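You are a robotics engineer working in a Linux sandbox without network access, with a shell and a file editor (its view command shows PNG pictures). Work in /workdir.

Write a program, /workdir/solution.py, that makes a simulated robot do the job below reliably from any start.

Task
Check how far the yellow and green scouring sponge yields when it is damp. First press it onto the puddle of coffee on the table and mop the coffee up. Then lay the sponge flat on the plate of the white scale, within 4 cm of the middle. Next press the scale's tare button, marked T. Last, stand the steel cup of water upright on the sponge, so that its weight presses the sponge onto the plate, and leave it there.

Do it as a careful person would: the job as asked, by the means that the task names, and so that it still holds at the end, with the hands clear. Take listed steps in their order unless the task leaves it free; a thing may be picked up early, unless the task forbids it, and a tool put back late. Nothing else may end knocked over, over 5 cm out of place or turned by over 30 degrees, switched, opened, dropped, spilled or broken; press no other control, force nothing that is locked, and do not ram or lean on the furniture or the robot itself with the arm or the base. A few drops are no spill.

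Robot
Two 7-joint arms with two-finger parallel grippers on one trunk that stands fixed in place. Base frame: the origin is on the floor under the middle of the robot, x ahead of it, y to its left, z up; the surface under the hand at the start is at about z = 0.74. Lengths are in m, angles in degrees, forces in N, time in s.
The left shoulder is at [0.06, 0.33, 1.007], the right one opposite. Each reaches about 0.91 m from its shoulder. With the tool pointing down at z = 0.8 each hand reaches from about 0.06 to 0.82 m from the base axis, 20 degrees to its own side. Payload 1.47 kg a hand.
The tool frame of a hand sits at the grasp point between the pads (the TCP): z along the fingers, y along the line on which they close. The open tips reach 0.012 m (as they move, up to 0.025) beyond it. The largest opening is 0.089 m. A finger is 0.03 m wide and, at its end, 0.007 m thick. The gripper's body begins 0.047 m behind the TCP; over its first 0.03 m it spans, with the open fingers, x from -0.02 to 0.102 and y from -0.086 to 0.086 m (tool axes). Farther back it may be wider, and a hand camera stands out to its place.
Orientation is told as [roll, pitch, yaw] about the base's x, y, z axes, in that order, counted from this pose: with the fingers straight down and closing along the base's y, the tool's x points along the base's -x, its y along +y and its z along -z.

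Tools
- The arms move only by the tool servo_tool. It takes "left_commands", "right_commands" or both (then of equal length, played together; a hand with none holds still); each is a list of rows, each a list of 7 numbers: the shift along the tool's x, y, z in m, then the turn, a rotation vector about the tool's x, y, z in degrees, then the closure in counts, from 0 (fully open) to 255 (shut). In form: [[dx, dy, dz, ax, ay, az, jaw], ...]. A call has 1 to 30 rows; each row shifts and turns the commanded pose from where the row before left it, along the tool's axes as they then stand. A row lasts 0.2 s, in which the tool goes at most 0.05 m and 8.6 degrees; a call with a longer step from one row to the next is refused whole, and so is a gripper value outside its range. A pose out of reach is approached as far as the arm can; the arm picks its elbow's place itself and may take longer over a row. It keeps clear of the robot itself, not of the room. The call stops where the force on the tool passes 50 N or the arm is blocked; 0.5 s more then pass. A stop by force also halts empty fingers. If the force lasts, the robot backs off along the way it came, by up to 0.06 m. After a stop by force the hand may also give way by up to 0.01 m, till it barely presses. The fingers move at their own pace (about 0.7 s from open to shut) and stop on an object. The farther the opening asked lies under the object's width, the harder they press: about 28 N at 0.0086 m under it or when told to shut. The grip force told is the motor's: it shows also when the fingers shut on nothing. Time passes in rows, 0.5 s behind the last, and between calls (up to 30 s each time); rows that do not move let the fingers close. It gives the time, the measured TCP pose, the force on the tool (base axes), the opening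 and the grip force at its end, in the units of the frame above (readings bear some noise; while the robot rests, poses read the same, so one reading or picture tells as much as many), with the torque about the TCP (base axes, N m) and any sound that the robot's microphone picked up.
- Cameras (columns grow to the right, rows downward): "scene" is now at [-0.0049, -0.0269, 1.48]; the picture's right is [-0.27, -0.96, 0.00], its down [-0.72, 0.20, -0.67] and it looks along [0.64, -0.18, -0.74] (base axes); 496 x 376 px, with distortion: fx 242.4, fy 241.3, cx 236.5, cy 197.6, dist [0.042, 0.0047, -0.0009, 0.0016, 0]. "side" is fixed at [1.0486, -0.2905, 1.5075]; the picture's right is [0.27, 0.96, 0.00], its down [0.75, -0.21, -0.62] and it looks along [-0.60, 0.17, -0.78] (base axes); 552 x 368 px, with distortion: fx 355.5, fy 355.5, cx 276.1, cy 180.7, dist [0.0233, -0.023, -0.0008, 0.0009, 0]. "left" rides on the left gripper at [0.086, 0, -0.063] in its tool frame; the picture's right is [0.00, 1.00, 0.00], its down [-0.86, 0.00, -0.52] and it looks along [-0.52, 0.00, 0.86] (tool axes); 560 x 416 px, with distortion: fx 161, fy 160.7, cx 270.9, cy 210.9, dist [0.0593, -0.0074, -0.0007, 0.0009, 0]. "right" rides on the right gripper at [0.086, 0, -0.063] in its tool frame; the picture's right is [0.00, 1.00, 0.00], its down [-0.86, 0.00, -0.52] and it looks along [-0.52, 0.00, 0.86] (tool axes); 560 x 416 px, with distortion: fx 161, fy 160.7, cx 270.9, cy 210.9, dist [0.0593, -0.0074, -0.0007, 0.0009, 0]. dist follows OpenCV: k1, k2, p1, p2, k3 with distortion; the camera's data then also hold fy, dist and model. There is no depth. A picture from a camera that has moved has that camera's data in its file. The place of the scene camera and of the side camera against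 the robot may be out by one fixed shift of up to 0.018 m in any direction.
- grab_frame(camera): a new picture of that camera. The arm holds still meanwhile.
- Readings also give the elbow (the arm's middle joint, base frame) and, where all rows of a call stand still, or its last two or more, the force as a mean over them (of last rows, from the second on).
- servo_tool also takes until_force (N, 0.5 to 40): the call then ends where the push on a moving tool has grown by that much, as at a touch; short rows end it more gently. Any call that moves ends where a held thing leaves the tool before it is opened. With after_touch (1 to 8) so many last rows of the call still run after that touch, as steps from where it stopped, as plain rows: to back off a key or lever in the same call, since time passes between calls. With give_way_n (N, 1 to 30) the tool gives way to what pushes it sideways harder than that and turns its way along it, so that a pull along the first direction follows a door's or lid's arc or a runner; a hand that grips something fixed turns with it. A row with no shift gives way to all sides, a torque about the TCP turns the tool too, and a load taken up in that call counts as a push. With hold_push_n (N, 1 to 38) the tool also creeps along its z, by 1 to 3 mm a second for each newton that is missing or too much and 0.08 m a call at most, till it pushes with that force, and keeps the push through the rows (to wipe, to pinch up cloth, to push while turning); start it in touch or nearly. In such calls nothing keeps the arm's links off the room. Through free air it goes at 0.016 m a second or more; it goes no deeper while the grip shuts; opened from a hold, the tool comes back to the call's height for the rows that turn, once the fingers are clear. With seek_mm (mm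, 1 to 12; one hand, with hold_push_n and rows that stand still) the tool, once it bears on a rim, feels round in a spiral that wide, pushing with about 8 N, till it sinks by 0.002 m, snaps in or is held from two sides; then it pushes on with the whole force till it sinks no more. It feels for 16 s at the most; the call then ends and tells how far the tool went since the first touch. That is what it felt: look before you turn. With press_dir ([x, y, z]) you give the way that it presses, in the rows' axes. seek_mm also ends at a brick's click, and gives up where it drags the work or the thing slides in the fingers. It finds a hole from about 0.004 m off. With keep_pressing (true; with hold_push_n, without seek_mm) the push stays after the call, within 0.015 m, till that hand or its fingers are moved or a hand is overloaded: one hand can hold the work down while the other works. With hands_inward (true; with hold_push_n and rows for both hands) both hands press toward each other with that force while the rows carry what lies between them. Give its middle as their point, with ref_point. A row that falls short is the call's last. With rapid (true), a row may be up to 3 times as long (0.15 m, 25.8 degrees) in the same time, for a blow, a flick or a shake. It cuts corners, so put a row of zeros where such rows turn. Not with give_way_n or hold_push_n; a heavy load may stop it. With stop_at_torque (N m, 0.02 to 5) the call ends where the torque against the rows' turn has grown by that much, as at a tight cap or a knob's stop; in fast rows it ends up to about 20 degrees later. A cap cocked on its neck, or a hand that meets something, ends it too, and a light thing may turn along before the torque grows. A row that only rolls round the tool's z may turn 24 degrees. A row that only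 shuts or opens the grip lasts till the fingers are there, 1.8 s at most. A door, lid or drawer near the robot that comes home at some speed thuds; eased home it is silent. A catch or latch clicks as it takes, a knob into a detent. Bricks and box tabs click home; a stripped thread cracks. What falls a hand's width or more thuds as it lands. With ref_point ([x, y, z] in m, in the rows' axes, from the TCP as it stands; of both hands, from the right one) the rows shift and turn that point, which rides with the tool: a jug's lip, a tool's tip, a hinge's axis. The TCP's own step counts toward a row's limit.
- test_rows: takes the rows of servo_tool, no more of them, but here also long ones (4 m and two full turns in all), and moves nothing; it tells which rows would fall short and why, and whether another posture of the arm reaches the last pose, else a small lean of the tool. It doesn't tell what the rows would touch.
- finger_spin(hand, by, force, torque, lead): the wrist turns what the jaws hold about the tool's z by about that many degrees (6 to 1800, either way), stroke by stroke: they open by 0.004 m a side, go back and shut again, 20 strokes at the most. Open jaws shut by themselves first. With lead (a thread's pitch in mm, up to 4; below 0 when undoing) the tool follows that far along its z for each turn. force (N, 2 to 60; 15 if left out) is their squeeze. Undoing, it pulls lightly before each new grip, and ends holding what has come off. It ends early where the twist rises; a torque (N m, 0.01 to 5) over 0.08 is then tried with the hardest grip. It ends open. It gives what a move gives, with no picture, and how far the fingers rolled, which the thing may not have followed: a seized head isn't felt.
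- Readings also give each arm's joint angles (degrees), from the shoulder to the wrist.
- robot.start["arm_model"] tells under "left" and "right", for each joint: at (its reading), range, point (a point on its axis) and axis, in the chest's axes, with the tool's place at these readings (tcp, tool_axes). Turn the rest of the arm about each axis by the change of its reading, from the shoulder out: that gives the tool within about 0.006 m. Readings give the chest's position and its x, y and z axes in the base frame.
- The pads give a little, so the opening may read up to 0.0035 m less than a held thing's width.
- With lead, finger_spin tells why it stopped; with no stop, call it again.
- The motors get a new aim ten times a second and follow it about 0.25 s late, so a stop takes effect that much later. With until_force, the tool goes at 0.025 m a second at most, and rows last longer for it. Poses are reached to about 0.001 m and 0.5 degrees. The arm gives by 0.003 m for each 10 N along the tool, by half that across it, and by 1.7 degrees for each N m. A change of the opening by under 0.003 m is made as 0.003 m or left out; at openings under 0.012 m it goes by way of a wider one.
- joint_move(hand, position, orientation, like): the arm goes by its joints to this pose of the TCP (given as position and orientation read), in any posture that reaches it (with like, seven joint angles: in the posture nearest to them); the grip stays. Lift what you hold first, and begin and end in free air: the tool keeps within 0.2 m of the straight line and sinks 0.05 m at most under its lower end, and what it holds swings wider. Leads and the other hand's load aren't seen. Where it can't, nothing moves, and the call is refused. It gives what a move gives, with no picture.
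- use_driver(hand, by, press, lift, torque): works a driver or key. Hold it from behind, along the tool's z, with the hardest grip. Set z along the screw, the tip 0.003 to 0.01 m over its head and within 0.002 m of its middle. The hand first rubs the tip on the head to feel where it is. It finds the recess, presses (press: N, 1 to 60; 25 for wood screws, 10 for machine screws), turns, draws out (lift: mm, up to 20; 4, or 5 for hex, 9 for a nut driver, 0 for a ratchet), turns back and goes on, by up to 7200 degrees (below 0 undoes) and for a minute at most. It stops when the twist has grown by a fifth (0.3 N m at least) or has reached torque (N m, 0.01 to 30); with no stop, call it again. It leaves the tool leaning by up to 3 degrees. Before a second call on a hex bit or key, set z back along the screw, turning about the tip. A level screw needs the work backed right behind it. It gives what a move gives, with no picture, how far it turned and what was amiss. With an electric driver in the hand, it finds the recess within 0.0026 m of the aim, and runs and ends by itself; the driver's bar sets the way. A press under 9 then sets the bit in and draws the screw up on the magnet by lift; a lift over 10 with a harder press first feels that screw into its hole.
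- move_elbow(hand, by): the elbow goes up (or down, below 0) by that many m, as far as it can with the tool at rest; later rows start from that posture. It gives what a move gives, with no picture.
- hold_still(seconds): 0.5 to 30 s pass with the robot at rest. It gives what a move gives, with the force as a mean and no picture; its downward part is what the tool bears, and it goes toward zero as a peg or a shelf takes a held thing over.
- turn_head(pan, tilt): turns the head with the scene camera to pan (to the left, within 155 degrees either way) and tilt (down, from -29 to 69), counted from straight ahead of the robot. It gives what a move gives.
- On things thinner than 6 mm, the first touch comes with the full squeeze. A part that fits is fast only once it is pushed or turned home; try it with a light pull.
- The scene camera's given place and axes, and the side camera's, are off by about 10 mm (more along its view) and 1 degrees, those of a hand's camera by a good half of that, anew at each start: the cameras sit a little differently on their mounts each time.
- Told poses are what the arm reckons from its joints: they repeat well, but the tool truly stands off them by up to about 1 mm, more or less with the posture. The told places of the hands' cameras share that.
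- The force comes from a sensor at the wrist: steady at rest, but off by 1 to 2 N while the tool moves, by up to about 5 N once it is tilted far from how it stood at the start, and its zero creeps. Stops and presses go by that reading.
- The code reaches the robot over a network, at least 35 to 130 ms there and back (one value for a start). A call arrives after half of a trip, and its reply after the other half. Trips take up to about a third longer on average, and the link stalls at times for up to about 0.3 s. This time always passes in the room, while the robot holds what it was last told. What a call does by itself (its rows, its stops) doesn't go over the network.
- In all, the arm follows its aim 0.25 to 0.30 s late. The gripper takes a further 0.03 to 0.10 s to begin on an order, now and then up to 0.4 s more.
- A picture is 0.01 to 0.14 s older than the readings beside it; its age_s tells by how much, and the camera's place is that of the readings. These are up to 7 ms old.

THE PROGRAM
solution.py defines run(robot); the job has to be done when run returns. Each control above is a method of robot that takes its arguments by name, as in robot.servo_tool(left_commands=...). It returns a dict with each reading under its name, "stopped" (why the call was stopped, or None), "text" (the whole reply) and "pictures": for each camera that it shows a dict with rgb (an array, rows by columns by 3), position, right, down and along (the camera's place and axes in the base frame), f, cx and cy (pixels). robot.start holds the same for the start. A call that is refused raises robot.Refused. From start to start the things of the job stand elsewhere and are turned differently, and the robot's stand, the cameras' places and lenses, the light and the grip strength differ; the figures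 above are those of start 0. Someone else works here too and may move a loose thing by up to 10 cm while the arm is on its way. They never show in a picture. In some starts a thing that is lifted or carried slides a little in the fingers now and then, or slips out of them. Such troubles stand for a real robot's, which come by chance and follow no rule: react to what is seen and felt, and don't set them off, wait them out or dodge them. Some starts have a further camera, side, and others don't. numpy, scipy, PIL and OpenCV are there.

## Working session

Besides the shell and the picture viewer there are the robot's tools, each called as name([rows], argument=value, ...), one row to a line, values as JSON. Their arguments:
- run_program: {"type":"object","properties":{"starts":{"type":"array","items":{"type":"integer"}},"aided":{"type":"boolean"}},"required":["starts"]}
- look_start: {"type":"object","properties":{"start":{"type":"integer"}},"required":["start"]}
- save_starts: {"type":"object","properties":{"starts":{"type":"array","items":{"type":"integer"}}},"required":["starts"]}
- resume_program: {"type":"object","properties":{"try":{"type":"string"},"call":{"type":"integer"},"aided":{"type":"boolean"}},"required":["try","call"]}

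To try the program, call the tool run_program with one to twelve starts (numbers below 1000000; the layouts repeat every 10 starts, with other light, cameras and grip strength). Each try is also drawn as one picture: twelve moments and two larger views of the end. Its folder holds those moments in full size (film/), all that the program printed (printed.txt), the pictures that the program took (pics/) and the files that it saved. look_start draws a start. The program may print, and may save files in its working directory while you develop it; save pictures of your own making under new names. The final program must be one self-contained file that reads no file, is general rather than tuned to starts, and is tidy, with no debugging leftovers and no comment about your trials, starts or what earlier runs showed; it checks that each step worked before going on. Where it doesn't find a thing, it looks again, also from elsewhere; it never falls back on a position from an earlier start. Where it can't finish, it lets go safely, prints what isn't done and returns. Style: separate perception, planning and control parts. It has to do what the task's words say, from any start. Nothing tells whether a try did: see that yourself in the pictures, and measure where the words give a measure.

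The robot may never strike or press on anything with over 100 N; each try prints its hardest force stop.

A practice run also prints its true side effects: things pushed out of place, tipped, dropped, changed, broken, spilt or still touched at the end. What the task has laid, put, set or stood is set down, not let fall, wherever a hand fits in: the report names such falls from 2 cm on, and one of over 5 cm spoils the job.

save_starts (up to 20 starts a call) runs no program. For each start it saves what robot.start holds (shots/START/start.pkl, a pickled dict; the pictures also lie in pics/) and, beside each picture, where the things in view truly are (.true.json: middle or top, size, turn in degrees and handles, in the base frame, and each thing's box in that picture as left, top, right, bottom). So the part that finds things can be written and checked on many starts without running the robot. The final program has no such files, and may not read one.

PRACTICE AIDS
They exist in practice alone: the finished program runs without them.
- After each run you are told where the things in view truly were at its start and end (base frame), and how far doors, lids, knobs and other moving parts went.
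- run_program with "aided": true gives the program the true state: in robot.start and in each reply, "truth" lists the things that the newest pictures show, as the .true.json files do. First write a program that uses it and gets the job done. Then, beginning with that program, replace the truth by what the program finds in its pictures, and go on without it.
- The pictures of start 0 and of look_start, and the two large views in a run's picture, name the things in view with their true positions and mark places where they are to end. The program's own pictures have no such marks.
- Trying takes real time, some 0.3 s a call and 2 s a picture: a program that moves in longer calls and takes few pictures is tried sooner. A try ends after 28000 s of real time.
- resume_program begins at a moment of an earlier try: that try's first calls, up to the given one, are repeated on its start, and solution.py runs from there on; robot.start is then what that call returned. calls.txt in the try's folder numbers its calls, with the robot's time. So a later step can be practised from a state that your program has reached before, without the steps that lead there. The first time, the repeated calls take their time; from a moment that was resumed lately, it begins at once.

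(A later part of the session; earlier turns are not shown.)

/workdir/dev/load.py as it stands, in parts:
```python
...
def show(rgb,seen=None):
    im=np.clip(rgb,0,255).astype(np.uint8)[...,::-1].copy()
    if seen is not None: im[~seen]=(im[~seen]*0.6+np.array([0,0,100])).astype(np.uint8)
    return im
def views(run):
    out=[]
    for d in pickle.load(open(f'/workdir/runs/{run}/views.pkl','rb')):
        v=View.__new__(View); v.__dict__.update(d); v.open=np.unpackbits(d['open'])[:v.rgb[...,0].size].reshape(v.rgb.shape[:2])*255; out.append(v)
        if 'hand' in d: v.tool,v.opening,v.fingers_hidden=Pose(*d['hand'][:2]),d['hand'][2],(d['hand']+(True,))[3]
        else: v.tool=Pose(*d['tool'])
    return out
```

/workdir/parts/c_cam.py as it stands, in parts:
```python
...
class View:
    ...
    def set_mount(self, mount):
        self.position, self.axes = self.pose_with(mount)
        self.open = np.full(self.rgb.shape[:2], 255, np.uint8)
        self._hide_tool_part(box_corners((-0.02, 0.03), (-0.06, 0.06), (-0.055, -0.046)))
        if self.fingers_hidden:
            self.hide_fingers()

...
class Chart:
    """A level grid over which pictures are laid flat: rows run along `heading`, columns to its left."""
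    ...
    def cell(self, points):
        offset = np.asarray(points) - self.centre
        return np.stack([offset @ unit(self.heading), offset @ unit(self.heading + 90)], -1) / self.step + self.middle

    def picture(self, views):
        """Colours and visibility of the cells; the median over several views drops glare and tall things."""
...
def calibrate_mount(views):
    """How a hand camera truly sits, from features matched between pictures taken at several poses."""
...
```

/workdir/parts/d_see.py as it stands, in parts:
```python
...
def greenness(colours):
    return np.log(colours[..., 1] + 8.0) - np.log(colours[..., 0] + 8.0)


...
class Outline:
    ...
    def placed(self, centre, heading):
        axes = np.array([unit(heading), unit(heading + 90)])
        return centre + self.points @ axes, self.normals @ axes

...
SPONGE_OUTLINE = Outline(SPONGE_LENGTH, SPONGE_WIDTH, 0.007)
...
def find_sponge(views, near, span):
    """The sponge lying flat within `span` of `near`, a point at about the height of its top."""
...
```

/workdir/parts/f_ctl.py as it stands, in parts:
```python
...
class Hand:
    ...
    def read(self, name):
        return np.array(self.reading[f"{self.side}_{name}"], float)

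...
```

```bash
cd /workdir && cat parts/e_plan*
```

```text
# ======================================================================================
# Planning: the arm in the room
# ======================================================================================
# Spheres round the arm: link, centre from the shoulder with all joints at zero, radius.
ARM_SPHERES = np.array([
    (3, 0.0525, 0.0, 0.293, 0.06), (3, 0.0525, -0.05, 0.293, 0.055), (3, 0.0525, -0.085, 0.293, 0.05),
    (4, 0.0525, 0.06, 0.293, 0.052), (4, 0.01, 0.045, 0.35, 0.045), (4, -0.025, 0.01, 0.41, 0.045),
    (4, -0.025, 0.0, 0.455, 0.045), (5, -0.025, -0.005, 0.5, 0.042), (5, -0.025, -0.04, 0.54, 0.036),
    (5, -0.025, -0.075, 0.585, 0.034), (5, -0.025, -0.07, 0.635, 0.042), (6, -0.025, 0.0, 0.635, 0.045),
    (6, -0.025, 0.045, 0.635, 0.04), (6, -0.1, 0.0, 0.625, 0.045), (6, -0.1, 0.0, 0.68, 0.042),
    (7, -0.1, 0.0, 0.73, 0.04), (7, -0.1, 0.0, 0.78, 0.045)])
# Spheres round the open gripper and its camera: centre in tool axes, radius.
GRIPPER_SPHERES = np.array([
    (0.0, 0.045, 0.0, 0.018), (0.0, -0.045, 0.0, 0.018), (0.0, 0.055, -0.03, 0.021), (0.0, -0.055, -0.03, 0.021),
    (0.0, 0.06, -0.06, 0.027), (0.0, -0.06, -0.06, 0.027), (0.04, 0.0, -0.075, 0.03), (0.083, 0.0, -0.075, 0.032)])
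# Joint angles within which the arm is neither stretched nor folded onto itself or the trunk.
EASY_RANGE = np.array([(-120, 120), (-45, 116), (-175, 175), (25, 175), (-175, 175), (-50, 140), (-175, 175)])
HOME_JOINTS = np.array([34.0, -14.0, 0.0, 118.0, 0.0, 47.0, 0.0])      # high over the middle of the table
PARK_JOINTS = np.array([5.0, -30.0, 0.0, 120.0, 0.0, 70.0, 0.0])       # drawn back to its own side
OUTBOARD_LIMIT = 0.18       # beyond the shoulder; the room farther to the side is never surveyed
LEAST_EASE, AMPLE_EASE = 0.004, 0.035


class ArmModel:
    """Kinematics of one arm, for many postures (rows of joint angles in degrees) at once."""

    def __init__(self, told, chest, chest_axes):
        self.at, self.range = np.array(told["at"]), np.array(told["range"])
        self.pivots = chest + np.array(told["point"]) @ chest_axes
        self.hinges = np.array(told["axis"]) @ chest_axes
        self.hinges /= np.linalg.norm(self.hinges, axis=1, keepdims=True)
        self.tcp = chest + np.array(told["tcp"]) @ chest_axes
        self.tool_axes = Rotation.from_matrix((np.array(told["tool_axes"]) @ chest_axes).T).as_matrix()
        self.shoulder = self.pivots[0]
        self.outward = np.sign(self.shoulder[1])
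        links = ARM_SPHERES[:, 0].astype(int) - 1
        turns, shifts = (array[0, links] for array in self._links(np.zeros((1, 7))))
        on_arm = np.einsum("sji,sj->si", turns, self.shoulder + ARM_SPHERES[:, 1:4] @ chest_axes - shifts)
        self.centres = np.vstack([on_arm, self.tcp + GRIPPER_SPHERES[:, :3] @ self.tool_axes.T])
        self.radii = np.r_[ARM_SPHERES[:, 4], GRIPPER_SPHERES[:, 3]]
        self.carriers = np.r_[links, [6] * len(GRIPPER_SPHERES)]

    def _links(self, joints):
        """The turn and shift that carry each link from the told posture into these."""
        turn, shift, turns, shifts = np.eye(3), np.zeros(3), [], []
        for pivot, hinge, angle in zip(self.pivots, self.hinges, np.radians(joints - self.at).T):
            cross, angle = np.cross(np.eye(3), hinge), angle[:, None, None]
            place = turn @ pivot + shift
            turn = turn @ (np.eye(3) + np.sin(angle) * cross + (1 - np.cos(angle)) * (cross @ cross))
            shift = place - turn @ pivot
            turns.append(turn)
            shifts.append(shift)
        return np.stack(turns, 1), np.stack(shifts, 1)

    def pose(self, joints):
        turns, shifts = self._links(joints[None])
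        return Pose(turns[0, 6] @ self.tcp + shifts[0, 6], turns[0, 6] @ self.tool_axes)

    def spheres(self, joints):
        turns, shifts = self._links(joints)
        return np.einsum("nsij,sj->nsi", turns[:, self.carriers], self.centres) + shifts[:, self.carriers]

    def solve(self, joints, positions, axes, rounds):
        """Least joint motion toward the poses, as the servo makes it; also how far each still is off."""
        for _ in range(rounds):
            turns, shifts = self._links(joints)
            tcp = turns[:, 6] @ self.tcp + shifts[:, 6]
            twist = Rotation.from_matrix(axes @ (turns[:, 6] @ self.tool_axes).transpose(0, 2, 1)).as_rotvec()
            error = np.c_[positions - tcp, 0.25 * twist]
            hinges = np.einsum("njik,jk->nji", turns, self.hinges)
            pivots = np.einsum("njik,jk->nji", turns, self.pivots) + shifts
            columns = np.concatenate([np.cross(hinges, tcp[:, None] - pivots), 0.25 * hinges], 2)
            normal = columns.transpose(0, 2, 1) @ columns + 1e-4 * np.eye(6)
            change = np.degrees(columns @ np.linalg.solve(normal, error[..., None]))[..., 0]
            change /= np.maximum(1, np.abs(change).max(1, keepdims=True) / 17)
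            joints = np.clip(joints + change, *self.range.T)
        return joints, np.linalg.norm(error, axis=1)

    def bearing(self, point):
        return heading_of(point - self.shoulder)


@dataclass
class Way:
    """One way to do a step: the lean of the fingers, their headings at its stations, and its tool poses."""
    lean: float
    headings: tuple
    route: list
    cost: float = 0.0
    entry: np.ndarray = None    # joint angles at the route's first pose


class Planner:
    """Rates motions of one arm by their ease: the least gap (m) to the room and to the joints' limits."""

    def __init__(self, arm, table, obstacles):
        self.arm, self.table, self.obstacles = arm, table, obstacles

    def _ease(self, joints, in_transit=False):
        centres, radii = self.arm.spheres(joints), self.arm.radii
        gaps = cdist(centres.reshape(-1, 3), self.obstacles[:, :3]) - self.obstacles[:, 3]
        gaps = gaps.min(1).reshape(len(joints), -1)
        gaps = np.minimum(gaps, OUTBOARD_LIMIT - (centres[..., 1] - self.arm.shoulder[1]) * self.arm.outward)
        over_table = centres[..., 2] - self.table - (0.07 if in_transit else 0.02)
        count = len(radii) if in_transit else len(ARM_SPHERES)
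        margin = np.minimum(joints - EASY_RANGE[:, 0], EASY_RANGE[:, 1] - joints).min(1)
        return np.min([(gaps - radii).min(1), (over_table - radii)[:, :count].min(1), 0.002 * margin], 0)

    def swing_ease(self, start, end):
        """Ease of moves by the joints between postures."""
        start, end = np.broadcast_arrays(np.atleast_2d(start), np.atleast_2d(end))
        return np.min([self._ease(start + share * (end - start), True) for share in np.linspace(0, 1, 16)], 0)

    def choose(self, ways):
        """The best way, with the posture to enter it in; None if none keeps clear."""
        positions = np.array([[pose.position for pose in way.route] for way in ways])
        axes = np.array([[pose.axes for pose in way.route] for way in ways])
        swivels = np.linspace(-70, 80, 11)
        which = np.repeat(np.arange(len(ways)), len(swivels))
        toward = -self.arm.outward * self.arm.bearing(positions[0, 0])
        seeds = np.tile([(toward + swivel, 35, -1.1 * swivel, 100, 0, 40, 0) for swivel in swivels], (len(ways), 1))
        entries, miss = self.arm.solve(seeds, positions[which, 0], axes[which, 0], 40)
        joints, ease = entries, np.where(miss < 0.002, self.swing_ease(HOME_JOINTS, entries), -1.0)
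        for leg in range(positions.shape[1] - 1):
            which, entries, joints, ease = (array[ease > LEAST_EASE] for array in (which, entries, joints, ease))
            if not len(which):
                return None
            start, start_axes = positions[which, leg], axes[which, leg]
            shift = positions[which, leg + 1] - start
            twist = Rotation.from_matrix(start_axes.transpose(0, 2, 1) @ axes[which, leg + 1]).as_rotvec()
            count = int(max(np.linalg.norm(shift, axis=1).max() / 0.025, np.linalg.norm(twist, axis=1).max() / 0.1)) + 1
            for share in np.arange(1, count + 1) / count:
                turned = start_axes @ Rotation.from_rotvec(share * twist).as_matrix()
                joints, miss = self.arm.solve(joints, start + share * shift, turned, 3)
                ease = np.minimum(ease, np.where(miss < 0.002, self._ease(joints), -1.0))
        ease = np.minimum(ease, self.swing_ease(joints, HOME_JOINTS))
        costs = np.array([way.cost for way in ways])[which] + 2e-5 * np.abs(entries - HOME_JOINTS).sum(1)
        best = np.argmax(np.where(ease > LEAST_EASE, np.minimum(ease, AMPLE_EASE) - costs, -np.inf))
        return replace(ways[which[best]], entry=entries[best]) if ease[best] > LEAST_EASE else None


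# ======================================================================================
# Planning: the ways to do each step
# ======================================================================================
APPROACH, HOVER = 0.13, 0.06        # heights over a grasp from which the hand looks at it
SPONGE_CARRY = 0.045                # of the sponge's underside over the table
CUP_CARRY = TRAY_RIM_HEIGHT + 0.03  # of the cup's foot over the table
STAND_OFF, PUDDLE_STAND_OFF = 0.11, 0.13    # short of a place, so that the held thing doesn't hide it
BEST_LEAN = 35
SQUARE_TURNS, SKEW_TURNS = (0, 180), (-18, 18, 162, 198)    # of the hand against the sponge's long side
USUAL_CUP_GRASPS = list(product(range(-75, 76, 15), (27, 35, 43, 50, 57)))      # heading and lean
FURTHER_CUP_GRASPS = list(product(range(-112, 64, 7), (20, 30, 40, 50, 57, 64)))


def sponge_pose(foot, heading, lean):
    """The tool pose that holds the sponge across its width, the middle of its underside at `foot`."""
    return Pose(foot + SPONGE_HEIGHT * UP - 0.003 * unit(heading), leaning(heading, lean))


def rim_to_tcp(axes):
    """From the middle of the rim to the TCP, with the cup as deep between the pads as the gripper lets it."""
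    return axes @ [-0.01, 0.0, min(0.02, 0.04 - CUP_RADIUS * np.hypot(*axes[:2, 2]))]


def cup_pose(foot, heading, lean):
    """The tool pose that holds the cup, the middle of its underside at `foot`."""
    axes = leaning(heading, lean)
    return Pose(foot + CUP_HEIGHT * UP + rim_to_tcp(axes), axes)


def peek_distance(lean):
    """How far short of the sponge's middle the held cup lets the camera see the sponge's far end."""
    return 0.022 + 0.001 * (lean - BEST_LEAN)


def press_pose(button, heading, lean):
    """The tool pose that has the lower edge of the shut finger tips on the button."""
    axes = leaning(heading, lean)
    return Pose(button - axes @ [-0.015, 0.0, finger_reach(0.0)], axes)


def sponge_ways(arm, sponge, table, puddle, goal, goal_headings, turns):
    """Take the sponge at one of these `turns` to it, mop at `puddle` unless that is None, and lay it at `goal`."""
    ways, carry = [], table + SPONGE_CARRY
    mop_headings = [arm.bearing(puddle) + turn * arm.outward for turn in (0, 35)] if puddle is not None else [None]
    for turn, lean, mop, lay in product(turns, (43, 35, 27, 18, 8), mop_headings, goal_headings):
        take = wrap(sponge.heading + turn)
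        grasp = sponge_pose(sponge.top - SPONGE_HEIGHT * UP, take, lean)
        route = [grasp.raised(APPROACH), grasp, sponge_pose(at_height(sponge.top, carry), take, lean)]
        if puddle is not None:
            wipe = sponge_pose(puddle, mop, lean)
            route += [wipe.raised(SPONGE_CARRY), wipe, wipe.raised(SPONGE_CARRY),
                      sponge_pose(at_height(puddle - PUDDLE_STAND_OFF * unit(mop), carry + 0.02), mop, lean)]
        down = sponge_pose(goal, lay, lean)
        route += [sponge_pose(at_height(goal - STAND_OFF * unit(lay), carry), lay, lean),
                  sponge_pose(at_height(goal, carry), lay, lean), down, down.raised(APPROACH)]
        ways.append(Way(lean, (take, mop, lay), route, 3e-4 * abs(lean - BEST_LEAN) + 3e-5 * abs(wrap(take - lay))))
    return ways


def tare_ways(arm, button):
    ways = []
    for turn, lean in product((-40, -20, 0, 20, 40), (35, 25, 45)):
        heading = arm.bearing(button) + turn
        press = press_pose(button, heading, lean)
        route = [press.raised(APPROACH), press, press.raised(APPROACH)]
        ways.append(Way(lean, (heading,), route, 3e-4 * abs(lean - BEST_LEAN) + 1e-4 * abs(turn)))
    return ways


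def cup_ways(grasps, foot, table, goal, goal_headings, stand_off):
    """Take the cup from `foot` and stand it at `goal`, with room to look at that from `stand_off`."""
    ways, carry = [], table + CUP_CARRY
    for (take, lean), stand in product(grasps, goal_headings):
        grasp, down = cup_pose(foot, take, lean), cup_pose(goal, stand, lean)
        over, short = (cup_pose(at_height(goal - back * unit(stand), carry), stand, lean) for back in (0.0, stand_off))
        route = [grasp.raised(APPROACH), grasp, cup_pose(at_height(foot, carry), take, lean),
                 over, short, over, down, down.raised(APPROACH)]
        ways.append(Way(lean, (take, stand), route, 3e-4 * abs(lean - BEST_LEAN) + 3e-5 * abs(take - stand)))
    return ways


def mopping_strokes(coffee, heading):
    """The puddle's middle, and points for the sponge's middle that sweep its underside over all of it."""
    axes = np.array([unit(heading), unit(heading + 90)])
    low, high = (coffee @ axes.T).min(0), (coffee @ axes.T).max(0)
    middle = at_height((low + high) / 2 @ axes, coffee[0, 2])
    ahead, aside = np.maximum((high - low) / 2 - [0.028, 0.012], 0.01)
    lanes = np.linspace(-ahead, ahead, 2 + int(ahead / 0.015))
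    return middle, [middle + np.array([lane, side * (-1) ** i * aside]) @ axes
                    for i, lane in enumerate(lanes) for side in (1, -1)]


def survey_poses(arm, table, again):
    """High poses from which the hand's camera sees the table from several sides; others when looking `again`."""
    if again:
        spots = [(0.42, 0.15, 0, 20), (0.5, -0.1, 30, 15), (0.62, -0.02, 45, 35), (0.66, 0.12, -10, 35), (0.55, 0.2, -25, 30)]
    else:
        spots = [(0.45, 0.05, 30, 25), (0.6, -0.06, 65, 30), (0.68, 0.1, 10, 50), (0.6, 0.15, 10, 5), (0.62, 0.24, -40, 25)]
    return [Pose(np.array([ahead, aside * arm.outward, table + 0.34 + 0.08 * max(aside, 0)]),
                 leaning(-heading * arm.outward, lean)) for ahead, aside, heading, lean in spots]
```

```bash
cd /workdir && sed -n 1,290p parts/f_ctl*
```

```text
# ======================================================================================
# Control: a hand
# ======================================================================================
class Setback(Exception):
    """A step didn't work; the hand lets go, looks round afresh and tries again."""


class Impasse(Exception):
    """The job can't be taken any further."""


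class Hand:
    def __init__(self, robot, side):
        self.robot, self.side, self.reading = robot, side, robot.start
        self.arm = ArmModel(robot.start["arm_model"][side], np.array(robot.start["chest position"]),
                            np.array(robot.start["chest axes"]))
        self.jaw = 0
        self.mount = None       # of its camera, once calibrated
        self.album = []         # its latest views, to calibrate on
        self.taken_at = None    # the pose in which it took what it holds

    def read(self, name):
        return np.array(self.reading[f"{self.side}_{name}"], float)

    @property
    def pose(self):
        return Pose(self.read("position"), axes_from_reading(self.read("orientation")))

    @property
    def joints(self):
        return self.read("joint angles")

    def _servo(self, rows, **options):
        """Play the rows; the reason for a stop, or None."""
        for first in range(0, len(rows), 30):
            self.reading = self.robot.servo_tool(**{f"{self.side}_commands": rows[first:first + 30]}, **options)
            if self.reading["stopped"]:
                return self.reading["stopped"]
        return None

    def _rows(self, poses, step, turn):
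        rows, here = [], self.pose
        for goal in poses:
            twist = Rotation.from_matrix(here.axes.T @ goal.axes).as_rotvec(degrees=True)
            shift = goal.position - here.position
            count = int(max(np.linalg.norm(shift) / step, np.linalg.norm(twist) / turn)) + 1
            for row in range(count):
                axes = here.axes @ Rotation.from_rotvec(twist * row / count, degrees=True).as_matrix()
                rows.append([*(shift @ axes / count).tolist(), *(twist / count).tolist(), self.jaw])
            here = goal
        return rows

    def go(self, *poses, step=0.035, turn=7.0, **options):
        """Move through the poses on straight lines; `step` (m) and `turn` (degrees) a row set the pace."""
        stopped = self._servo(self._rows(poses, step, turn), **options)
        if stopped or np.linalg.norm(self.pose.position - poses[-1].position) > 0.008:
            raise Setback(stopped or f"the {self.side} hand fell short of its aim")

    def swing(self, joints):
        """Move by the joints into this posture."""
        pose = self.arm.pose(joints)
        self.reading = self.robot.joint_move(hand=self.side, position=pose.position.tolist(),
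                                             orientation=reading_from_axes(pose.axes).tolist(), like=joints.tolist())
        if self.reading["stopped"] or np.abs(self.joints - joints).max() > 15:
            raise Setback(self.reading["stopped"] or f"the {self.side} arm took another posture than planned")

    def rise_to(self, height):
        if self.pose.position[2] < height - 0.005:
            self._servo(self._rows([Pose(at_height(self.pose.position, height), self.pose.axes)], 0.02, 7.0))

    def set_opening(self, opening):
        self.jaw = int(round(255 * (1 - opening / FULL_OPENING)))
        self._servo([[0.0] * 6 + [self.jaw]])

    def let_go(self):
        """Open in two stages, so that the thing settles before the fingers leave it."""
        self.set_opening(min(self.read("width") + 0.004, FULL_OPENING))
        self.set_opening(FULL_OPENING)
        self.taken_at = None

    def grips(self, narrowest, widest, force):
        return narrowest < self.read("width") < widest and self.read("gripper_force") > force

    def upward_force(self, seconds=0.5):
        self.reading = self.robot.hold_still(seconds=seconds)
        return self.read("wrist_force")[2]

    def touch_down(self, lowest, force, step=0.002):
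        """Sink no farther than `lowest` until something bears the hand; whether something does."""
        free = self.upward_force()
        for _ in range(5):
            stopped = self._servo(self._rows([lowest], step, 2.0), until_force=force)
            if self.upward_force() - free > 1.2:
                return True
            if not stopped:
                break
        return False

    def look(self, past_fingers=False):
        picture = self.robot.grab_frame(camera=self.side)["pictures"][self.side]
        view = View(picture, self.mount, self.pose, self.read("width"), fingers_hidden=not past_fingers)
        self.album = self.album[-15:] + [view]
        return view

    def calibrate(self):
        """Work out from the latest views how the camera sits; views from nearer by make that finer."""
        mount = calibrate_mount(self.album)
        if mount is not None:
            self.mount = mount
            for view in self.album:
                view.set_mount(mount)


# ======================================================================================
# Control: the job
# ======================================================================================
STEPS = ("mopping up the coffee", "laying the sponge on the scale", "taring the scale", "standing the cup on the sponge")
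ATTEMPTS = 9
NUDGE = 0.015           # a thing found farther than this from its last place calls for a new plan
PLATE_TOLERANCE = 0.025
CLEAR_HEIGHT = 0.22     # of the TCP over the table, from which the arm may swing


class Job:
    def __init__(self, robot):
        self.robot = robot
        self.hands = [Hand(robot, "right"), Hand(robot, "left")]
        self.hand = self.hands[0]       # the one at work; the other is parked
        self.table = ROUGH_TABLE_HEIGHT
        self.scale = self.sponge = self.coffee = None
        self.rim = self.cup_home = None     # where the cup's rim is, and where its foot last stood off the scale
        self.kettle = np.zeros((0, 4))
        self.balked = []                # (place, heading, lean) of grasps that met something on the way down
        self.slide, self.regrips = 0.0, 0   # how far the held cup has slid down, and how often it was taken afresh
        self.mopped = self.sponge_set = self.tared = self.cup_set = False

    @property
    def sponge_laid(self):
        return (self.sponge_set and self.sponge is not None
                and level_distance(self.sponge.top, self.scale.plate) < PLATE_TOLERANCE)

    @property
    def cup_stood(self):
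        return (self.cup_set and self.rim is not None and self.sponge_laid
                and np.linalg.norm(self.rim - CUP_HEIGHT * UP - self.sponge.top) < NUDGE)

    def run(self):
        try:
            self.lift_hands()
            for _ in range(ATTEMPTS):
                try:
                    self.work()
                    break
                except (Setback, self.robot.Refused) as setback:
                    print(f"Setback: {setback}")
                    self.back_off()
        except (Impasse, Setback, self.robot.Refused) as impasse:
            print(f"Stopping: {impasse}")
        finally:
            self.stand_clear()
        done = (self.mopped, self.sponge_laid, self.tared, self.cup_stood)
        left = [step for step, is_done in zip(STEPS, done) if not is_done]
        print("Not done: " + ", ".join(left) + "." if left else "All done.")

    def work(self):
        """Look round, then do whatever is still to be done, in the task's order."""
        self.survey()
        if self.scale.covers(self.rim) and not (self.sponge_laid and self.tared):
            self.clear_scale()
            self.survey()
        for _ in range(2):
            if not self.sponge_laid:
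                self.move_sponge()
        if not self.sponge_laid:
            raise Setback("the sponge isn't on the middle of the plate")
        if not self.tared:
            self.tare()
        if not self.cup_stood:
            self.stand_cup()
            self.confirm_cup()

    # ---- getting about ----------------------------------------------------------------
    def planner(self, hand):
        other = next(each.arm for each in self.hands if each is not hand)
        parked = np.c_[other.spheres(PARK_JOINTS[None])[0], other.radii + 0.02]
        return Planner(hand.arm, self.table, np.vstack([self.kettle, parked]))

    def swing(self, joints):
        """Take the working arm into a posture, by way of its home unless the direct way is clear."""
        if self.planner(self.hand).swing_ease(self.hand.joints, joints)[0] < 0.025:
            self.hand.swing(HOME_JOINTS)
        self.hand.swing(joints)

    def lift_hands(self):
        for hand in self.hands:
            hand.rise_to(self.table + 0.39)
        self.hands[1].swing(PARK_JOINTS)

    def change_to(self, hand):
        if hand is not self.hand:
            self.swing(PARK_JOINTS)
            self.hand = hand
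        if hand.mount is None:
            self.look_round()

    def begin(self, *choices):
        """Bring a hand to the start of the best way, out of the first choice (ways for an arm) that has one."""
        for ways_for, hand in product(choices, self.hands):
            way = self.planner(hand).choose([self.marked_down(way) for way in ways_for(hand.arm)])
            if way is not None:
                self.change_to(hand)
                self.swing(way.entry)
                hand.calibrate()
                return way
        raise Setback("no arm has a clear way for the next step")

    def marked_down(self, way):
        balks = sum(1 + (lean == way.lean) for place, heading, lean in self.balked
                    if level_distance(place, way.route[1].position) < 0.02 and abs(wrap(heading - way.headings[0])) < 10)
        return replace(way, cost=way.cost + 0.02 * balks)

    def back_off(self):
        """Put a held thing back where it was taken, open the fingers and rise clear."""
        hand = self.hand
        if hand.taken_at is not None and hand.grips(0.03, FULL_OPENING, 2.0):
            rise = max(hand.pose.position[2] - hand.taken_at.position[2], SPONGE_CARRY)
            if level_distance(hand.pose.position, hand.taken_at.position) > 0.005:
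                hand.rise_to(hand.taken_at.position[2] + rise)
                hand.go(hand.taken_at.raised(rise), step=0.022, turn=5.0)
            hand.touch_down(hand.taken_at.raised(-0.005), 3.0, step=0.003)
        if hand.jaw:
            hand.rise_to(self.table + SPONGE_HEIGHT)
            hand.let_go()
        hand.rise_to(self.table + CLEAR_HEIGHT)

    def stand_clear(self):
        try:
            self.back_off()
            self.hand.swing(HOME_JOINTS)
        except (Setback, self.robot.Refused) as setback:
            print(f"The hand stays where it is: {setback}")

    # ---- looking ----------------------------------------------------------------------
    def look_round(self, again=False):
        """Pictures from high over the table, on which the hand's camera is also calibrated."""
        hand, views = self.hand, []
        hand.swing(HOME_JOINTS)
        for pose in survey_poses(hand.arm, self.table, again):
            hand.go(pose)
            views.append(hand.look())
        hand.calibrate()
        return views

    def survey(self):
        """Find all things, looking from further places and with the other hand while one is missing."""
        scale = sponge = self.rim = None
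        for hand, again in product(self.hands, (False, True)):
            if hand is not self.hand:
                self.swing(PARK_JOINTS)
                self.hand = hand
            views = self.look_round(again)
            if hand.mount is not None and scale is None:
                scale = self.note_scale(views)
            if hand.mount is None or scale is None:
                continue
            if self.coffee is None:
                self.coffee = find_coffee(views, at_height(WORK_AREA, self.table), WORK_SPAN)
            if not len(self.kettle):
                self.kettle = find_kettle(views, at_height(WORK_AREA, self.table), WORK_SPAN, scale)
            if self.rim is None:
                self.note_cup(views)
            sponge = sponge or locate_sponge(views, self.table, scale)
            if self.coffee is not None and self.rim is not None and (sponge or scale.covers(self.rim)):
                self.sponge = sponge or self.sponge     # under the cup it may not show
                return
        found = {"scale": scale, "coffee": self.coffee, "sponge": sponge, "upright cup": self.rim}
        self.sponge = sponge
        raise Impasse("can't find the " + " or the ".join(name for name, thing in found.items() if thing is None))

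    def note_scale(self, views):
        """Find the scale, and from it the table's height where that differs from the told one."""
        scale = find_scale(views, at_height(WORK_AREA, self.table + SCALE_HEIGHT), WORK_SPAN - 0.1, 0.02)
        if scale is None:
            return None
        self.table = snapped(scale.top[2] - SCALE_HEIGHT, self.table)
        self.scale = Scale(at_height(scale.top, self.table + SCALE_HEIGHT), scale.heading)
        return self.scale
```

```bash
cd /workdir && sed -n 290,560p parts/f_ctl*; cat dev/debug_tail.py dev/x_lib.py; cat dev/t20.py; cat dev/ed.py dev/load.py; ls dev; ls
```

```text
    def note_cup(self, views):
        """Find the cup; one that has come down by the tare button may have pressed it."""
        self.rim = locate_cup(views, self.table, self.scale)
        if self.rim is None:
            return
        if not self.scale.covers(self.rim):
            self.cup_home = self.rim - CUP_HEIGHT * UP
        if level_distance(self.rim, self.scale.button) < 2 * CUP_RADIUS:
            self.tared = False

    def recheck_scale(self, view):
        scale = find_scale([view], self.scale.top, 0.11, heading=self.scale.heading)
        if scale is None or level_distance(scale.top, self.scale.top) > NUDGE:
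            raise Setback("the scale isn't where it was")
        self.scale = scale

    def recheck_sponge(self, view):
        before, self.sponge = self.sponge, find_sponge([view], self.sponge.top, 0.04)
        if self.sponge is None or level_distance(self.sponge.top, before.top) > NUDGE:
            raise Setback("the sponge isn't where it was")
        turn = wrap(self.sponge.heading - before.heading, 180)
        self.sponge.heading = before.heading + turn
        if abs(turn) > 12:
            raise Setback("the sponge has been turned")

    def recheck_cup(self, view):
        rim = find_cup(view, self.rim)
        if rim is None or level_distance(rim, self.rim) > NUDGE:
            raise Setback("the cup isn't where it was")
        self.rim = rim

    def sink_onto(self, way, grasp_by_sight):
        """Lower the open hand round a thing in stages, looking before each and again before the fingers shut."""
        hand = self.hand
        hand.go(grasp_by_sight().raised(HOVER), step=0.02)
        grasp = grasp_by_sight()
        try:
            hand.go(grasp.raised(HOVER - 0.01), grasp, step=0.005, until_force=5.0)
        except Setback:
            self.balked.append((grasp.position, way.headings[0], way.lean))
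            raise
        grasp = grasp_by_sight()
        if level_distance(grasp.position, hand.pose.position) > 0.002:
            hand.go(grasp, step=0.005)

    # ---- the sponge -------------------------------------------------------------------
    def move_sponge(self):
        """Take the sponge, mop, and lay it on the plate; or, where no one grasp serves, nearer and better turned."""
        middle = self.coffee.mean(0)
        puddle = None if self.mopped else middle
        turned = self.hands[0].arm.bearing(middle)

        def to_plate(arm):
            headings = [arm.bearing(self.scale.plate) + turn * arm.outward for turn in (0, 20)]
            return sponge_ways(arm, self.sponge, self.table, puddle, self.scale.plate, headings, SQUARE_TURNS)

        def to_table(turns, arm):
            headings = (turned, turned - 45, turned - 180)
            return sponge_ways(arm, self.sponge, self.table, puddle, middle, headings, turns)

        way = self.begin(to_plate, partial(to_table, SQUARE_TURNS), partial(to_table, SKEW_TURNS))
        self.take_sponge(way)
        if not self.mopped:
            self.mop(way.headings[1], way.lean)
        self.lay_sponge(way.headings[2], way.lean, level_distance(way.route[-1].position, middle) > 0.01, middle)

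    def take_sponge(self, way):
        hand, turn = self.hand, way.headings[0] - self.sponge.heading

        def grasp_by_sight():
            self.recheck_sponge(hand.look())
            return sponge_pose(self.sponge.top - SPONGE_HEIGHT * UP, self.sponge.heading + turn, way.lean)

        self.sink_onto(way, grasp_by_sight)
        hand.set_opening(SPONGE_WIDTH - 0.018)
        hand.taken_at, self.sponge = hand.pose, None
        self.sponge_set = self.tared = False
        hand.go(Pose(at_height(hand.pose.position, self.table + SPONGE_CARRY + SPONGE_HEIGHT), hand.pose.axes), step=0.015)
        self.require_sponge()

    def require_sponge(self):
        if not self.hand.grips(0.04, SPONGE_WIDTH, 2.0):
            raise Setback("the sponge isn't in the fingers")

    def look_past_sponge(self, heading):
        self.require_sponge()
        view = self.hand.look()
        body = box_corners((-0.055, 0.056), (-0.037, 0.037), (-SPONGE_HEIGHT - 0.005, 0.003))
        view.hide(self.hand.pose.position + body @ turn_about("z", heading).T)
        return view

    def mop(self, heading, lean):
        """Press the sponge onto the coffee and sweep it about; again and harder wherever some is left."""
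        hand, left = self.hand, None
        puddle, _ = mopping_strokes(self.coffee, heading)
        aside = sponge_pose(puddle - PUDDLE_STAND_OFF * unit(heading), heading, lean).raised(SPONGE_CARRY + 0.02)
        for force in (6.0, 7.5, 9.0):
            middle, strokes = mopping_strokes(self.coffee if left is None else left, heading)
            level = sponge_pose(middle, heading, lean)
            hand.go(level.raised(SPONGE_CARRY), step=0.025)
            self.lower_sponge(level, force)
            pressed = (hand.pose.position[2] - level.position[2] - 0.0015) * UP
            hand.go(level.raised(pressed[2]), step=0.002)
            hand.upward_force(1.5)
            path = [*strokes, *strokes[-2::-1], *strokes[1:], middle]
            hand.go(*(sponge_pose(point + pressed, heading, lean) for point in path), step=0.008)
            hand.go(level.raised(SPONGE_CARRY), aside, step=0.02)
            left = find_coffee([self.look_past_sponge(heading)], puddle, 0.1, known=self.coffee)
            if left is not None and len(left) <= 0.01 * len(self.coffee):
                self.mopped = True
                return
        raise Setback("some coffee is still on the table")

    def lower_sponge(self, pose, force):
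        self.require_sponge()
        if not self.hand.touch_down(pose.raised(-0.005), force, step=0.0035):
            raise Setback("the sponge didn't come to rest")
        self.require_sponge()

    def lay_sponge(self, heading, lean, on_plate, spot):
        hand, carry = self.hand, self.table + SPONGE_CARRY
        goal = self.scale.plate if on_plate else spot
        hand.go(sponge_pose(at_height(goal - STAND_OFF * unit(heading), carry), heading, lean), step=0.025)
        if on_plate:
            self.recheck_scale(self.look_past_sponge(heading))
            goal = self.scale.plate
        down = sponge_pose(goal, heading, lean)
        hand.go(sponge_pose(at_height(goal, carry), heading, lean), step=0.02)
        self.lower_sponge(down, 3.0)
        hand.let_go()
        hand.go(down.raised(HOVER), down.raised(APPROACH), step=0.02)
        view = hand.look()
        hand.calibrate()
        self.sponge = find_sponge([view], goal + SPONGE_HEIGHT * UP, 0.05)
        if self.sponge is None:
            raise Setback("the sponge isn't lying where it was laid")
        self.sponge_set = on_plate

    # ---- the tare ---------------------------------------------------------------------
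    def tare(self):
        way = self.begin(lambda arm: tare_ways(arm, self.scale.button))
        hand, heading = self.hand, way.headings[0]
        view = hand.look()
        self.recheck_scale(view)
        self.recheck_sponge(view)
        for force in (6.0, 9.0, 12.0):
            hand.go(press_pose(self.scale.button, heading, way.lean).raised(0.04), step=0.02)
            button = find_button(hand.look(), self.scale)
            if button is None:
                raise Setback("the tare button isn't where it was")
            press = press_pose(button, heading, way.lean)
            hand.set_opening(0.0)
            hand.go(press.raised(0.012), step=0.01)
            pressed = hand.touch_down(press.raised(-0.008), force)
            hand.go(press.raised(HOVER), step=0.015)
            hand.set_opening(FULL_OPENING)
            if pressed and self.shows_zero(heading, expected=True):
                self.tared = True
                hand.go(press.raised(APPROACH))
                return
        raise Setback("the scale doesn't show zero")

    def shows_zero(self, heading, expected):
        """Whether the display shows a single digit, None if unreadable; a surprise is read again from elsewhere."""
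        pose, zero = self.hand.pose, None
        for back, left, rise in ((0.0, 0.0, 0.0), (0.03, 0.04, 0.02), (0.06, 0.0, 0.05)):
            if rise:
                shift = -back * unit(heading) + left * unit(heading + 90) + rise * UP
                self.hand.go(Pose(pose.position + shift, pose.axes))
            digits = count_digits(self.hand.look(), self.scale)
            zero = zero if digits is None else digits == 1
            if zero == expected:
                break
        return zero

    # ---- the cup ----------------------------------------------------------------------
    def stand_cup(self):
        def onto_sponge(grasps, arm):
            headings = [arm.bearing(self.sponge.top) + turn * arm.outward for turn in (30, 10, -10)]
            return cup_ways(grasps, self.rim - CUP_HEIGHT * UP, self.table, self.sponge.top, headings, STAND_OFF)

        way = self.begin(partial(onto_sponge, USUAL_CUP_GRASPS), partial(onto_sponge, FURTHER_CUP_GRASPS))
        heading, lean = way.headings[1], way.lean
        self.take_cup(way)
        self.carry_cup(self.sponge.top - peek_distance(lean) * unit(heading), heading, lean)
        if not sponge_in_place(self.look_past_cup(), self.sponge):
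            self.carry_cup(self.sponge.top - STAND_OFF * unit(heading), heading, lean)
            self.recheck_sponge(self.look_past_cup())
        self.set_cup_down(self.sponge.top, heading, lean)
        self.cup_set = True

    def clear_scale(self):
        """Take a cup that has come onto the scale too early back to where it stood."""
        if self.cup_home is None:
            raise Impasse("the cup is on the scale already")
        way = self.begin(lambda arm: cup_ways(USUAL_CUP_GRASPS, self.rim - CUP_HEIGHT * UP, self.table,
                                              self.cup_home, (-75, -60, -45, -20, 20), 0.0))
        self.take_cup(way)
        self.set_cup_down(self.cup_home, way.headings[1], way.lean)
        self.hand.rise_to(self.table + CLEAR_HEIGHT)

    def take_cup(self, way):
        hand = self.hand

        def grasp_by_sight():
            self.recheck_cup(hand.look(past_fingers=True))
            return cup_pose(self.rim - CUP_HEIGHT * UP, way.headings[0], way.lean)

        self.sink_onto(way, grasp_by_sight)
        hand.set_opening(2 * CUP_RADIUS + 0.003)
        hand.set_opening(2 * CUP_RADIUS - 0.015)
        hand.taken_at, self.cup_set, self.slide = hand.pose, False, 0.0
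        hand.go(cup_pose(at_height(self.rim, self.table + CUP_CARRY), way.headings[0], way.lean), step=0.008)
        self.look_past_cup()
        if self.slide > 0.008 and self.regrips < 2:
            self.regrips += 1
            raise Setback("the cup slid in the fingers and is taken afresh")

    def require_cup(self):
        if not self.hand.grips(2 * CUP_RADIUS - 0.011, 2 * CUP_RADIUS + 0.006, 8.0):
            raise Setback("the cup isn't in the fingers")

    def look_past_cup(self):
        """Note how far the cup has slid down in the fingers; a view with the cup blanked out."""
        self.require_cup()
        pose, view = self.hand.pose, self.hand.look(past_fingers=True)
        rim = pose.position - rim_to_tcp(pose.axes)
        self.slide = max(measure_slide(view, rim), 0.0)
        ring, normals = RIM_OUTLINE.placed(rim, 0.0)
        view.hide(np.vstack([ring + 0.003 * normals, ring - (CUP_HEIGHT + self.slide) * UP]))
        view.hide_fingers()
        return view

    def carry_cup(self, place, heading, lean):
        """Carry the cup level to over this place, higher by what it has slid."""
        pose = cup_pose(at_height(place, self.table + CUP_CARRY + self.slide), heading, lean)
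        self.hand.rise_to(pose.position[2])
        self.hand.go(pose, step=0.022, turn=5.0)
        self.require_cup()

    def set_cup_down(self, foot, heading, lean):
        hand, down = self.hand, cup_pose(foot, heading, lean)
        self.carry_cup(foot, heading, lean)
        if not hand.touch_down(down.raised(-0.008), 3.5):
            raise Setback("the cup didn't come to rest")
        self.require_cup()
        hand.let_go()
        hand.go(down.raised(HOVER), step=0.008)

    def confirm_cup(self):
        """The rim must be over the sponge at the height of an upright cup, and the scale must bear it."""
        hand = self.hand
        pose, heading = hand.pose, heading_of(hand.pose.axes[:, 0])
        for back in (0.035, 0.07, 0.0):
            hand.go(Pose(pose.position + back * (0.6 * UP - unit(heading)), pose.axes), step=0.02)
            self.rim = find_cup(hand.look(), self.sponge.top + CUP_HEIGHT * UP)
            if self.cup_stood:
                break
        else:
            raise Setback("the cup isn't seen upright on the middle of the sponge")
        if self.shows_zero(heading, expected=False):
            self.tared = False
            raise Setback("the scale shows zero under the cup")


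def run(robot):
    Job(robot).run()


# ---- development logging ----
import pickle as _pickle, traceback as _tb, time as _time
_LOG = []; _FAULTS = []
def _log(*a):
    with open('log.txt', 'a') as f: print(*a, file=f)
def _fmt(x):
    if isinstance(x, np.ndarray): return str(np.round(x, 4).tolist()) if x.size < 8 else f'<{len(x)}>'
    if isinstance(x, (Scale, Sponge)): return f'{_fmt(x.top)} {x.heading:.1f}'
    if isinstance(x, tuple): return ' '.join(_fmt(y) for y in x)
    if isinstance(x, float): return f'{x:.3f}'
    return str(x)
class _Robot:
    def __init__(s, r): s._r = r; s.start = r.start; s.Refused = r.Refused; s.n = 0
    def __getattr__(s, name):
        def call(**kw):
            s.n += 1
            for fault in _FAULTS: fault('/'.join([f.name for f in _tb.extract_stack()[:-1] if not f.name.startswith('_')][-3:]), name, kw)
            try: r = getattr(s._r, name)(**kw)
            except Exception as e: _log(s.n, name, 'REFUSED', e); raise
            who = [f.name for f in _tb.extract_stack()[:-1] if not f.name.startswith('_')][-3:]
            if name == 'grab_frame':
                _log(s.n, 'look', len(_LOG), '/'.join(who), *[f"{t['name']}={t['centre']}" for t in r.get('truth', []) if t['name'] in ('sponge', 'steel cup')]); return r
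            k = 'left' if 'left_commands' in kw or kw.get('hand') == 'left' else 'right'
            _log(s.n, name[:5], '/'.join(who), k[0], 't', r['time'], 'p', r[k + '_position'], 'o', r[k + '_orientation'], 'F', r[k + '_wrist_force'], 'w', r[k + '_width'], 'g', r[k + '_gripper_force'],
                 'q', [round(x) for x in r[k + '_joint angles']], r['stopped'] or '', *[l for l in r['text'].split('\n') if 'sound' in l or 'hear' in l])
            return r
        return call
def _wrap(name):
    f = globals()[name]
    def g(*a, **k):
        r = f(*a, **k); _log('    ', name, '->', _fmt(r)); return r
    globals()[name] = g
for _n in ('find_scale', 'find_button', 'count_digits', 'find_sponge', 'find_cup', 'find_coffee', 'find_kettle', 'calibrate_mount', 'locate_cup', 'measure_slide', 'sponge_in_place', 'fit_rim'): _wrap(_n)
_look = Hand.look
def _look2(self, *a, **k):
    v = _look(self, *a, **k); _LOG.append(v); return v
Hand.look = _look2
_choose = Planner.choose
def _choose2(self, ways):
    w = _choose(self, ways); _log('     way', w and (w.lean, [h and round(h) for h in w.headings], w.entry.round().tolist())); return w
Planner.choose = _choose2
def run(robot):
    global print
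    import builtins
    def print(*a, **k):
        builtins.print(*a, **k)
        if 'file' not in k: _log('PRINT', *a)
    try:
        job = Job(_Robot(robot)); globals().get('_before', lambda j: None)(job); job.run(); globals().get('_after', lambda j: None)(job)
    finally: _pickle.dump([dict(v.__dict__, open=np.packbits(v.open > 0), tool=(v.tool.position, v.tool.axes)) for v in _LOG], open('views.pkl', 'wb'))

_LAYOUTS = [(0.443, -0.099), (0.6, -0.117), (0.429, -0.076), (0.437, 0.005), (0.577, -0.147), (0.538, -0.182), (0.557, -0.128), (0.748, 0.098), (0.443, -0.077), (0.429, 0.018)]
def _layout(job):
    c = [t for t in job.robot.start['truth'] if t['name'] == 'sponge'][0]['centre']
    return int(np.argmin([np.hypot(c[0] - x, c[1] - y) for x, y in _LAYOUTS]))
def _drop(pattern, nth, share):
    n = [0]
    def fault(who, name, kw):
        if name == 'servo_tool' and who.endswith(pattern):
            n[0] += 1
            if n[0] == nth:
                key = [k for k in kw if k.endswith('commands')][0]; rows = kw[key]; k = max(1, int(len(rows) * share))
                kw[key] = rows[:k][-26:] + [[0.0] * 6 + [0]] * 3; _log('FAULT drop', who, k, len(rows))
    _FAULTS.append(fault)
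def _shift(job, what, d, after='survey'):
    f = getattr(job, after); done = []
    def g(*a, **k):
        r = f(*a, **k)
        if not done:
            done.append(1); _log('FAULT shift', what); v = np.array([*d, 0.0])
            if what == 'rim': job.rim = job.rim + v
            else: getattr(job, what).top += v
        return r
    setattr(job, after, g)
from load import *
import load
rng=np.random.default_rng(4)
fit=SPONGE_OUTLINE.fit; search=SPONGE_OUTLINE.search; got=[]
SPONGE_OUTLINE.fit=lambda *a:(got.append(round(fit(*a)[2],2)),fit(*a))[1]
SPONGE_OUTLINE.search=lambda *a:(got.append(round(search(*a)[0],2)),search(*a))[1]
import re
for p in sorted(glob.glob('../runs/012_*')):
    run=p.split('/')[-1]; V=views(run); s=int(run.split('start')[1])%10; off=np.array([0.05*(s in(6,7)),-0.05*(s==5),0])
    log=open(p+'/log.txt').read().split('\n'); idx=lambda pat:[int(l.split()[2]) for l in log if ' look ' in l and pat in l]
    t=np.array({0:(0.799,-0.092),1:(0.8,-0.092),2:(0.799,-0.091),3:(0.794,-0.094),4:(0.795,-0.09),5:(0.801,-0.141),6:(0.845,-0.094),7:(0.849,-0.089),8:(0.798,-0.089),9:(0.8,-0.091)}[s])
    m=calibrate_mount(V[:12]); out=[]
    for i in (idx('move_sponge/lay_sponge/look')[-1],idx('work/tare/look')[0]):
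        V[i].set_mount(m); got.clear(); sp=find_sponge([V[i]],np.array([0.798,-0.09,0.79])+off,0.04); out+= [((sp.top[:2]-t)*1000).round(1),round(sp.heading),list(got)]
        v=V[i]; v.rgb=np.clip(cv2.GaussianBlur(v.rgb.astype(np.float32),(0,0),1.1)*np.array([1.15,1.26,1.05])+rng.normal(0,4,v.rgb.shape),0,255).astype(np.uint8); got.clear(); sp=find_sponge([V[i]],np.array([0.798,-0.09,0.79])+off,0.04); out+=[list(got),sp is not None,'|']
    print(run,*out)
def sub(path, old, new):
    s=open(path).read(); assert s.count(old)==1, (s.count(old), path, old)
    open(path,'w').write(s.replace(old,new))
def between(path, a, b, new):
    s=open(path).read(); i=s.index(a); j=s.index(b,i) if b else len(s)
    open(path,'w').write(s[:i]+new+s[j:])
A,B,C,D,P,F=('/workdir/parts/'+n for n in ('a_head.py','b_geom.py','c_cam.py','d_see.py','e_plan.py','f_ctl.py'))
T='/workdir/dev/debug_tail.py'
import glob,pickle,sys,time,os
for f in sorted(glob.glob('/workdir/parts/*.py')): exec(compile(open(f).read(),f,'exec'))
from mont import mont
np.set_printoptions(precision=3,suppress=True,linewidth=170)
def truth(r,name):
    for t in r.get('truth',[]):
        if t['name']==name: return t
def mkview(d,mount=None,side='right'):
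    r=d['read']; return View(d['pic'],mount,Pose(np.array(r[side+'_position']),axes_from_reading(r[side+'_orientation'])),r[side+'_width'],True)
def surveys():
    cache='/workdir/dev/mounts.pkl'; C=pickle.load(open(cache,'rb')) if os.path.exists(cache) else {}
    for f in sorted(glob.glob('/workdir/runs/*/survey.pkl')):
        D=pickle.load(open(f,'rb')); V=[mkview(d) for d in D]
        if f not in C: C[f]=calibrate_mount(V); pickle.dump(C,open(cache,'wb'))
        for v in V: v.set_mount(C[f])
        T={t['name']:t for d in D for t in d['truth']}
        yield f.split('/')[-2],V,T
def show(rgb,seen=None):
    im=np.clip(rgb,0,255).astype(np.uint8)[...,::-1].copy()
    if seen is not None: im[~seen]=(im[~seen]*0.6+np.array([0,0,100])).astype(np.uint8)
    return im
def views(run):
    out=[]
    for d in pickle.load(open(f'/workdir/runs/{run}/views.pkl','rb')):
        v=View.__new__(View); v.__dict__.update(d); v.open=np.unpackbits(d['open'])[:v.rgb[...,0].size].reshape(v.rgb.shape[:2])*255; out.append(v)
        if 'hand' in d: v.tool,v.opening,v.fingers_hidden=Pose(*d['hand'][:2]),d['hand'][2],(d['hand']+(True,))[3]
        else: v.tool=Pose(*d['tool'])
    return out
base.py
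cal.py
debug_tail.py
e1.py
e2.py
e3.py
e4.py
e5.py
ed.py
ends.py
k1.py
k2.py
lg.sh
load.py
m2.py
mont.py
mounts.pkl
ov.py
parts_v1
s0.png
s1.png
s2.png
s3.png
s4.png
s5.png
s6.png
s7.png
s8.png
s9.png
scenes.png
sides.png
summ.py
t1.py
t10.py
t11.py
t12.py
t13.py
t14.py
t15.py
t16.py
t17.py
t18.py
t19.py
t2.py
t20.py
t3.py
t4.py
t5.py
t6.py
t7.py
t8.py
t9.py
truemounts.pkl
v.png
view.py
vv.py
x_after.py
x_f1.py
x_lib.py
__pycache__
build.sh
dev
parts
pics
runs
shots
solution.py
start0
```

```bash
cd /workdir/dev && cat mont.py && cat > t21.py <<'EOF'
from load import *
ims=[]
TR={0:(0.799,-0.092),1:(0.8,-0.092),2:(0.799,-0.091),3:(0.794,-0.094),4:(0.795,-0.09),5:(0.801,-0.141),6:(0.845,-0.094),7:(0.849,-0.089),8:(0.798,-0.089),9:(0.8,-0.091)}
for p in sorted(glob.glob('../runs/012_*'))[::3][:3]:
    run=p.split('/')[-1]; V=views(run); s=int(run.split('start')[1])%10; off=np.array([0.05*(s in(6,7)),-0.05*(s==5),0])
    log=open(p+'/log.txt').read().split('\n'); idx=lambda pat:[int(l.split()[2]) for l in log if ' look ' in l and pat in l]
    m=calibrate_mount(V[:12])
    for i in (idx('move_sponge/lay_sponge/look')[-1],idx('work/tare/look')[0]):
        V[i].set_mount(m); sp=find_sponge([V[i]],np.array([0.798,-0.09,0.79])+off,0.04)
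        ch=Chart(sp.top,0.14,0.12,0.0004,sp.heading); col,seen=ch.picture([V[i]])
        a=show(col); g=greenness(col); g=np.clip((g+0.2)*200,0,255); b=show(np.dstack([g]*3))
        pts,_=SPONGE_OUTLINE.placed(sp.top,sp.heading)
        for im in (a,b):
            for r,c in ch.cell(pts): cv2.circle(im,(int(round(c)),int(round(r))),1,(0,0,255),-1)
            ims.append(im[::-1,::-1])
rows=[np.hstack(ims[i:i+4]) for i in range(0,len(ims),4)]
cv2.imwrite('v.png',np.vstack(rows))
EOF
python3 t21.py
```

```text
import pickle, sys
import numpy as np, cv2
def mont(ims,cols,w,h):
    rows=(len(ims)+cols-1)//cols
    M=np.zeros((rows*h,cols*w,3),np.uint8)
    for i,im in enumerate(ims):
        if im is None: continue
        s=min(w/im.shape[1],h/im.shape[0])
        im=cv2.resize(im,None,fx=s,fy=s,interpolation=cv2.INTER_CUBIC if s>1 else cv2.INTER_AREA)[:h,:w]
        M[i//cols*h:i//cols*h+im.shape[0],i%cols*w:i%cols*w+im.shape[1]]=im
    return M
if __name__=='__main__':
  for s in range(10):
    d=pickle.load(open(f'shots/{s}/start.pkl','rb'))
    ims=[d['pictures'][c]['rgb'][...,::-1] if c in d['pictures'] else None for c in('scene','side','left','right')]
    cv2.imwrite(f'dev/s{s}.png',mont(ims,2,840,624))
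```

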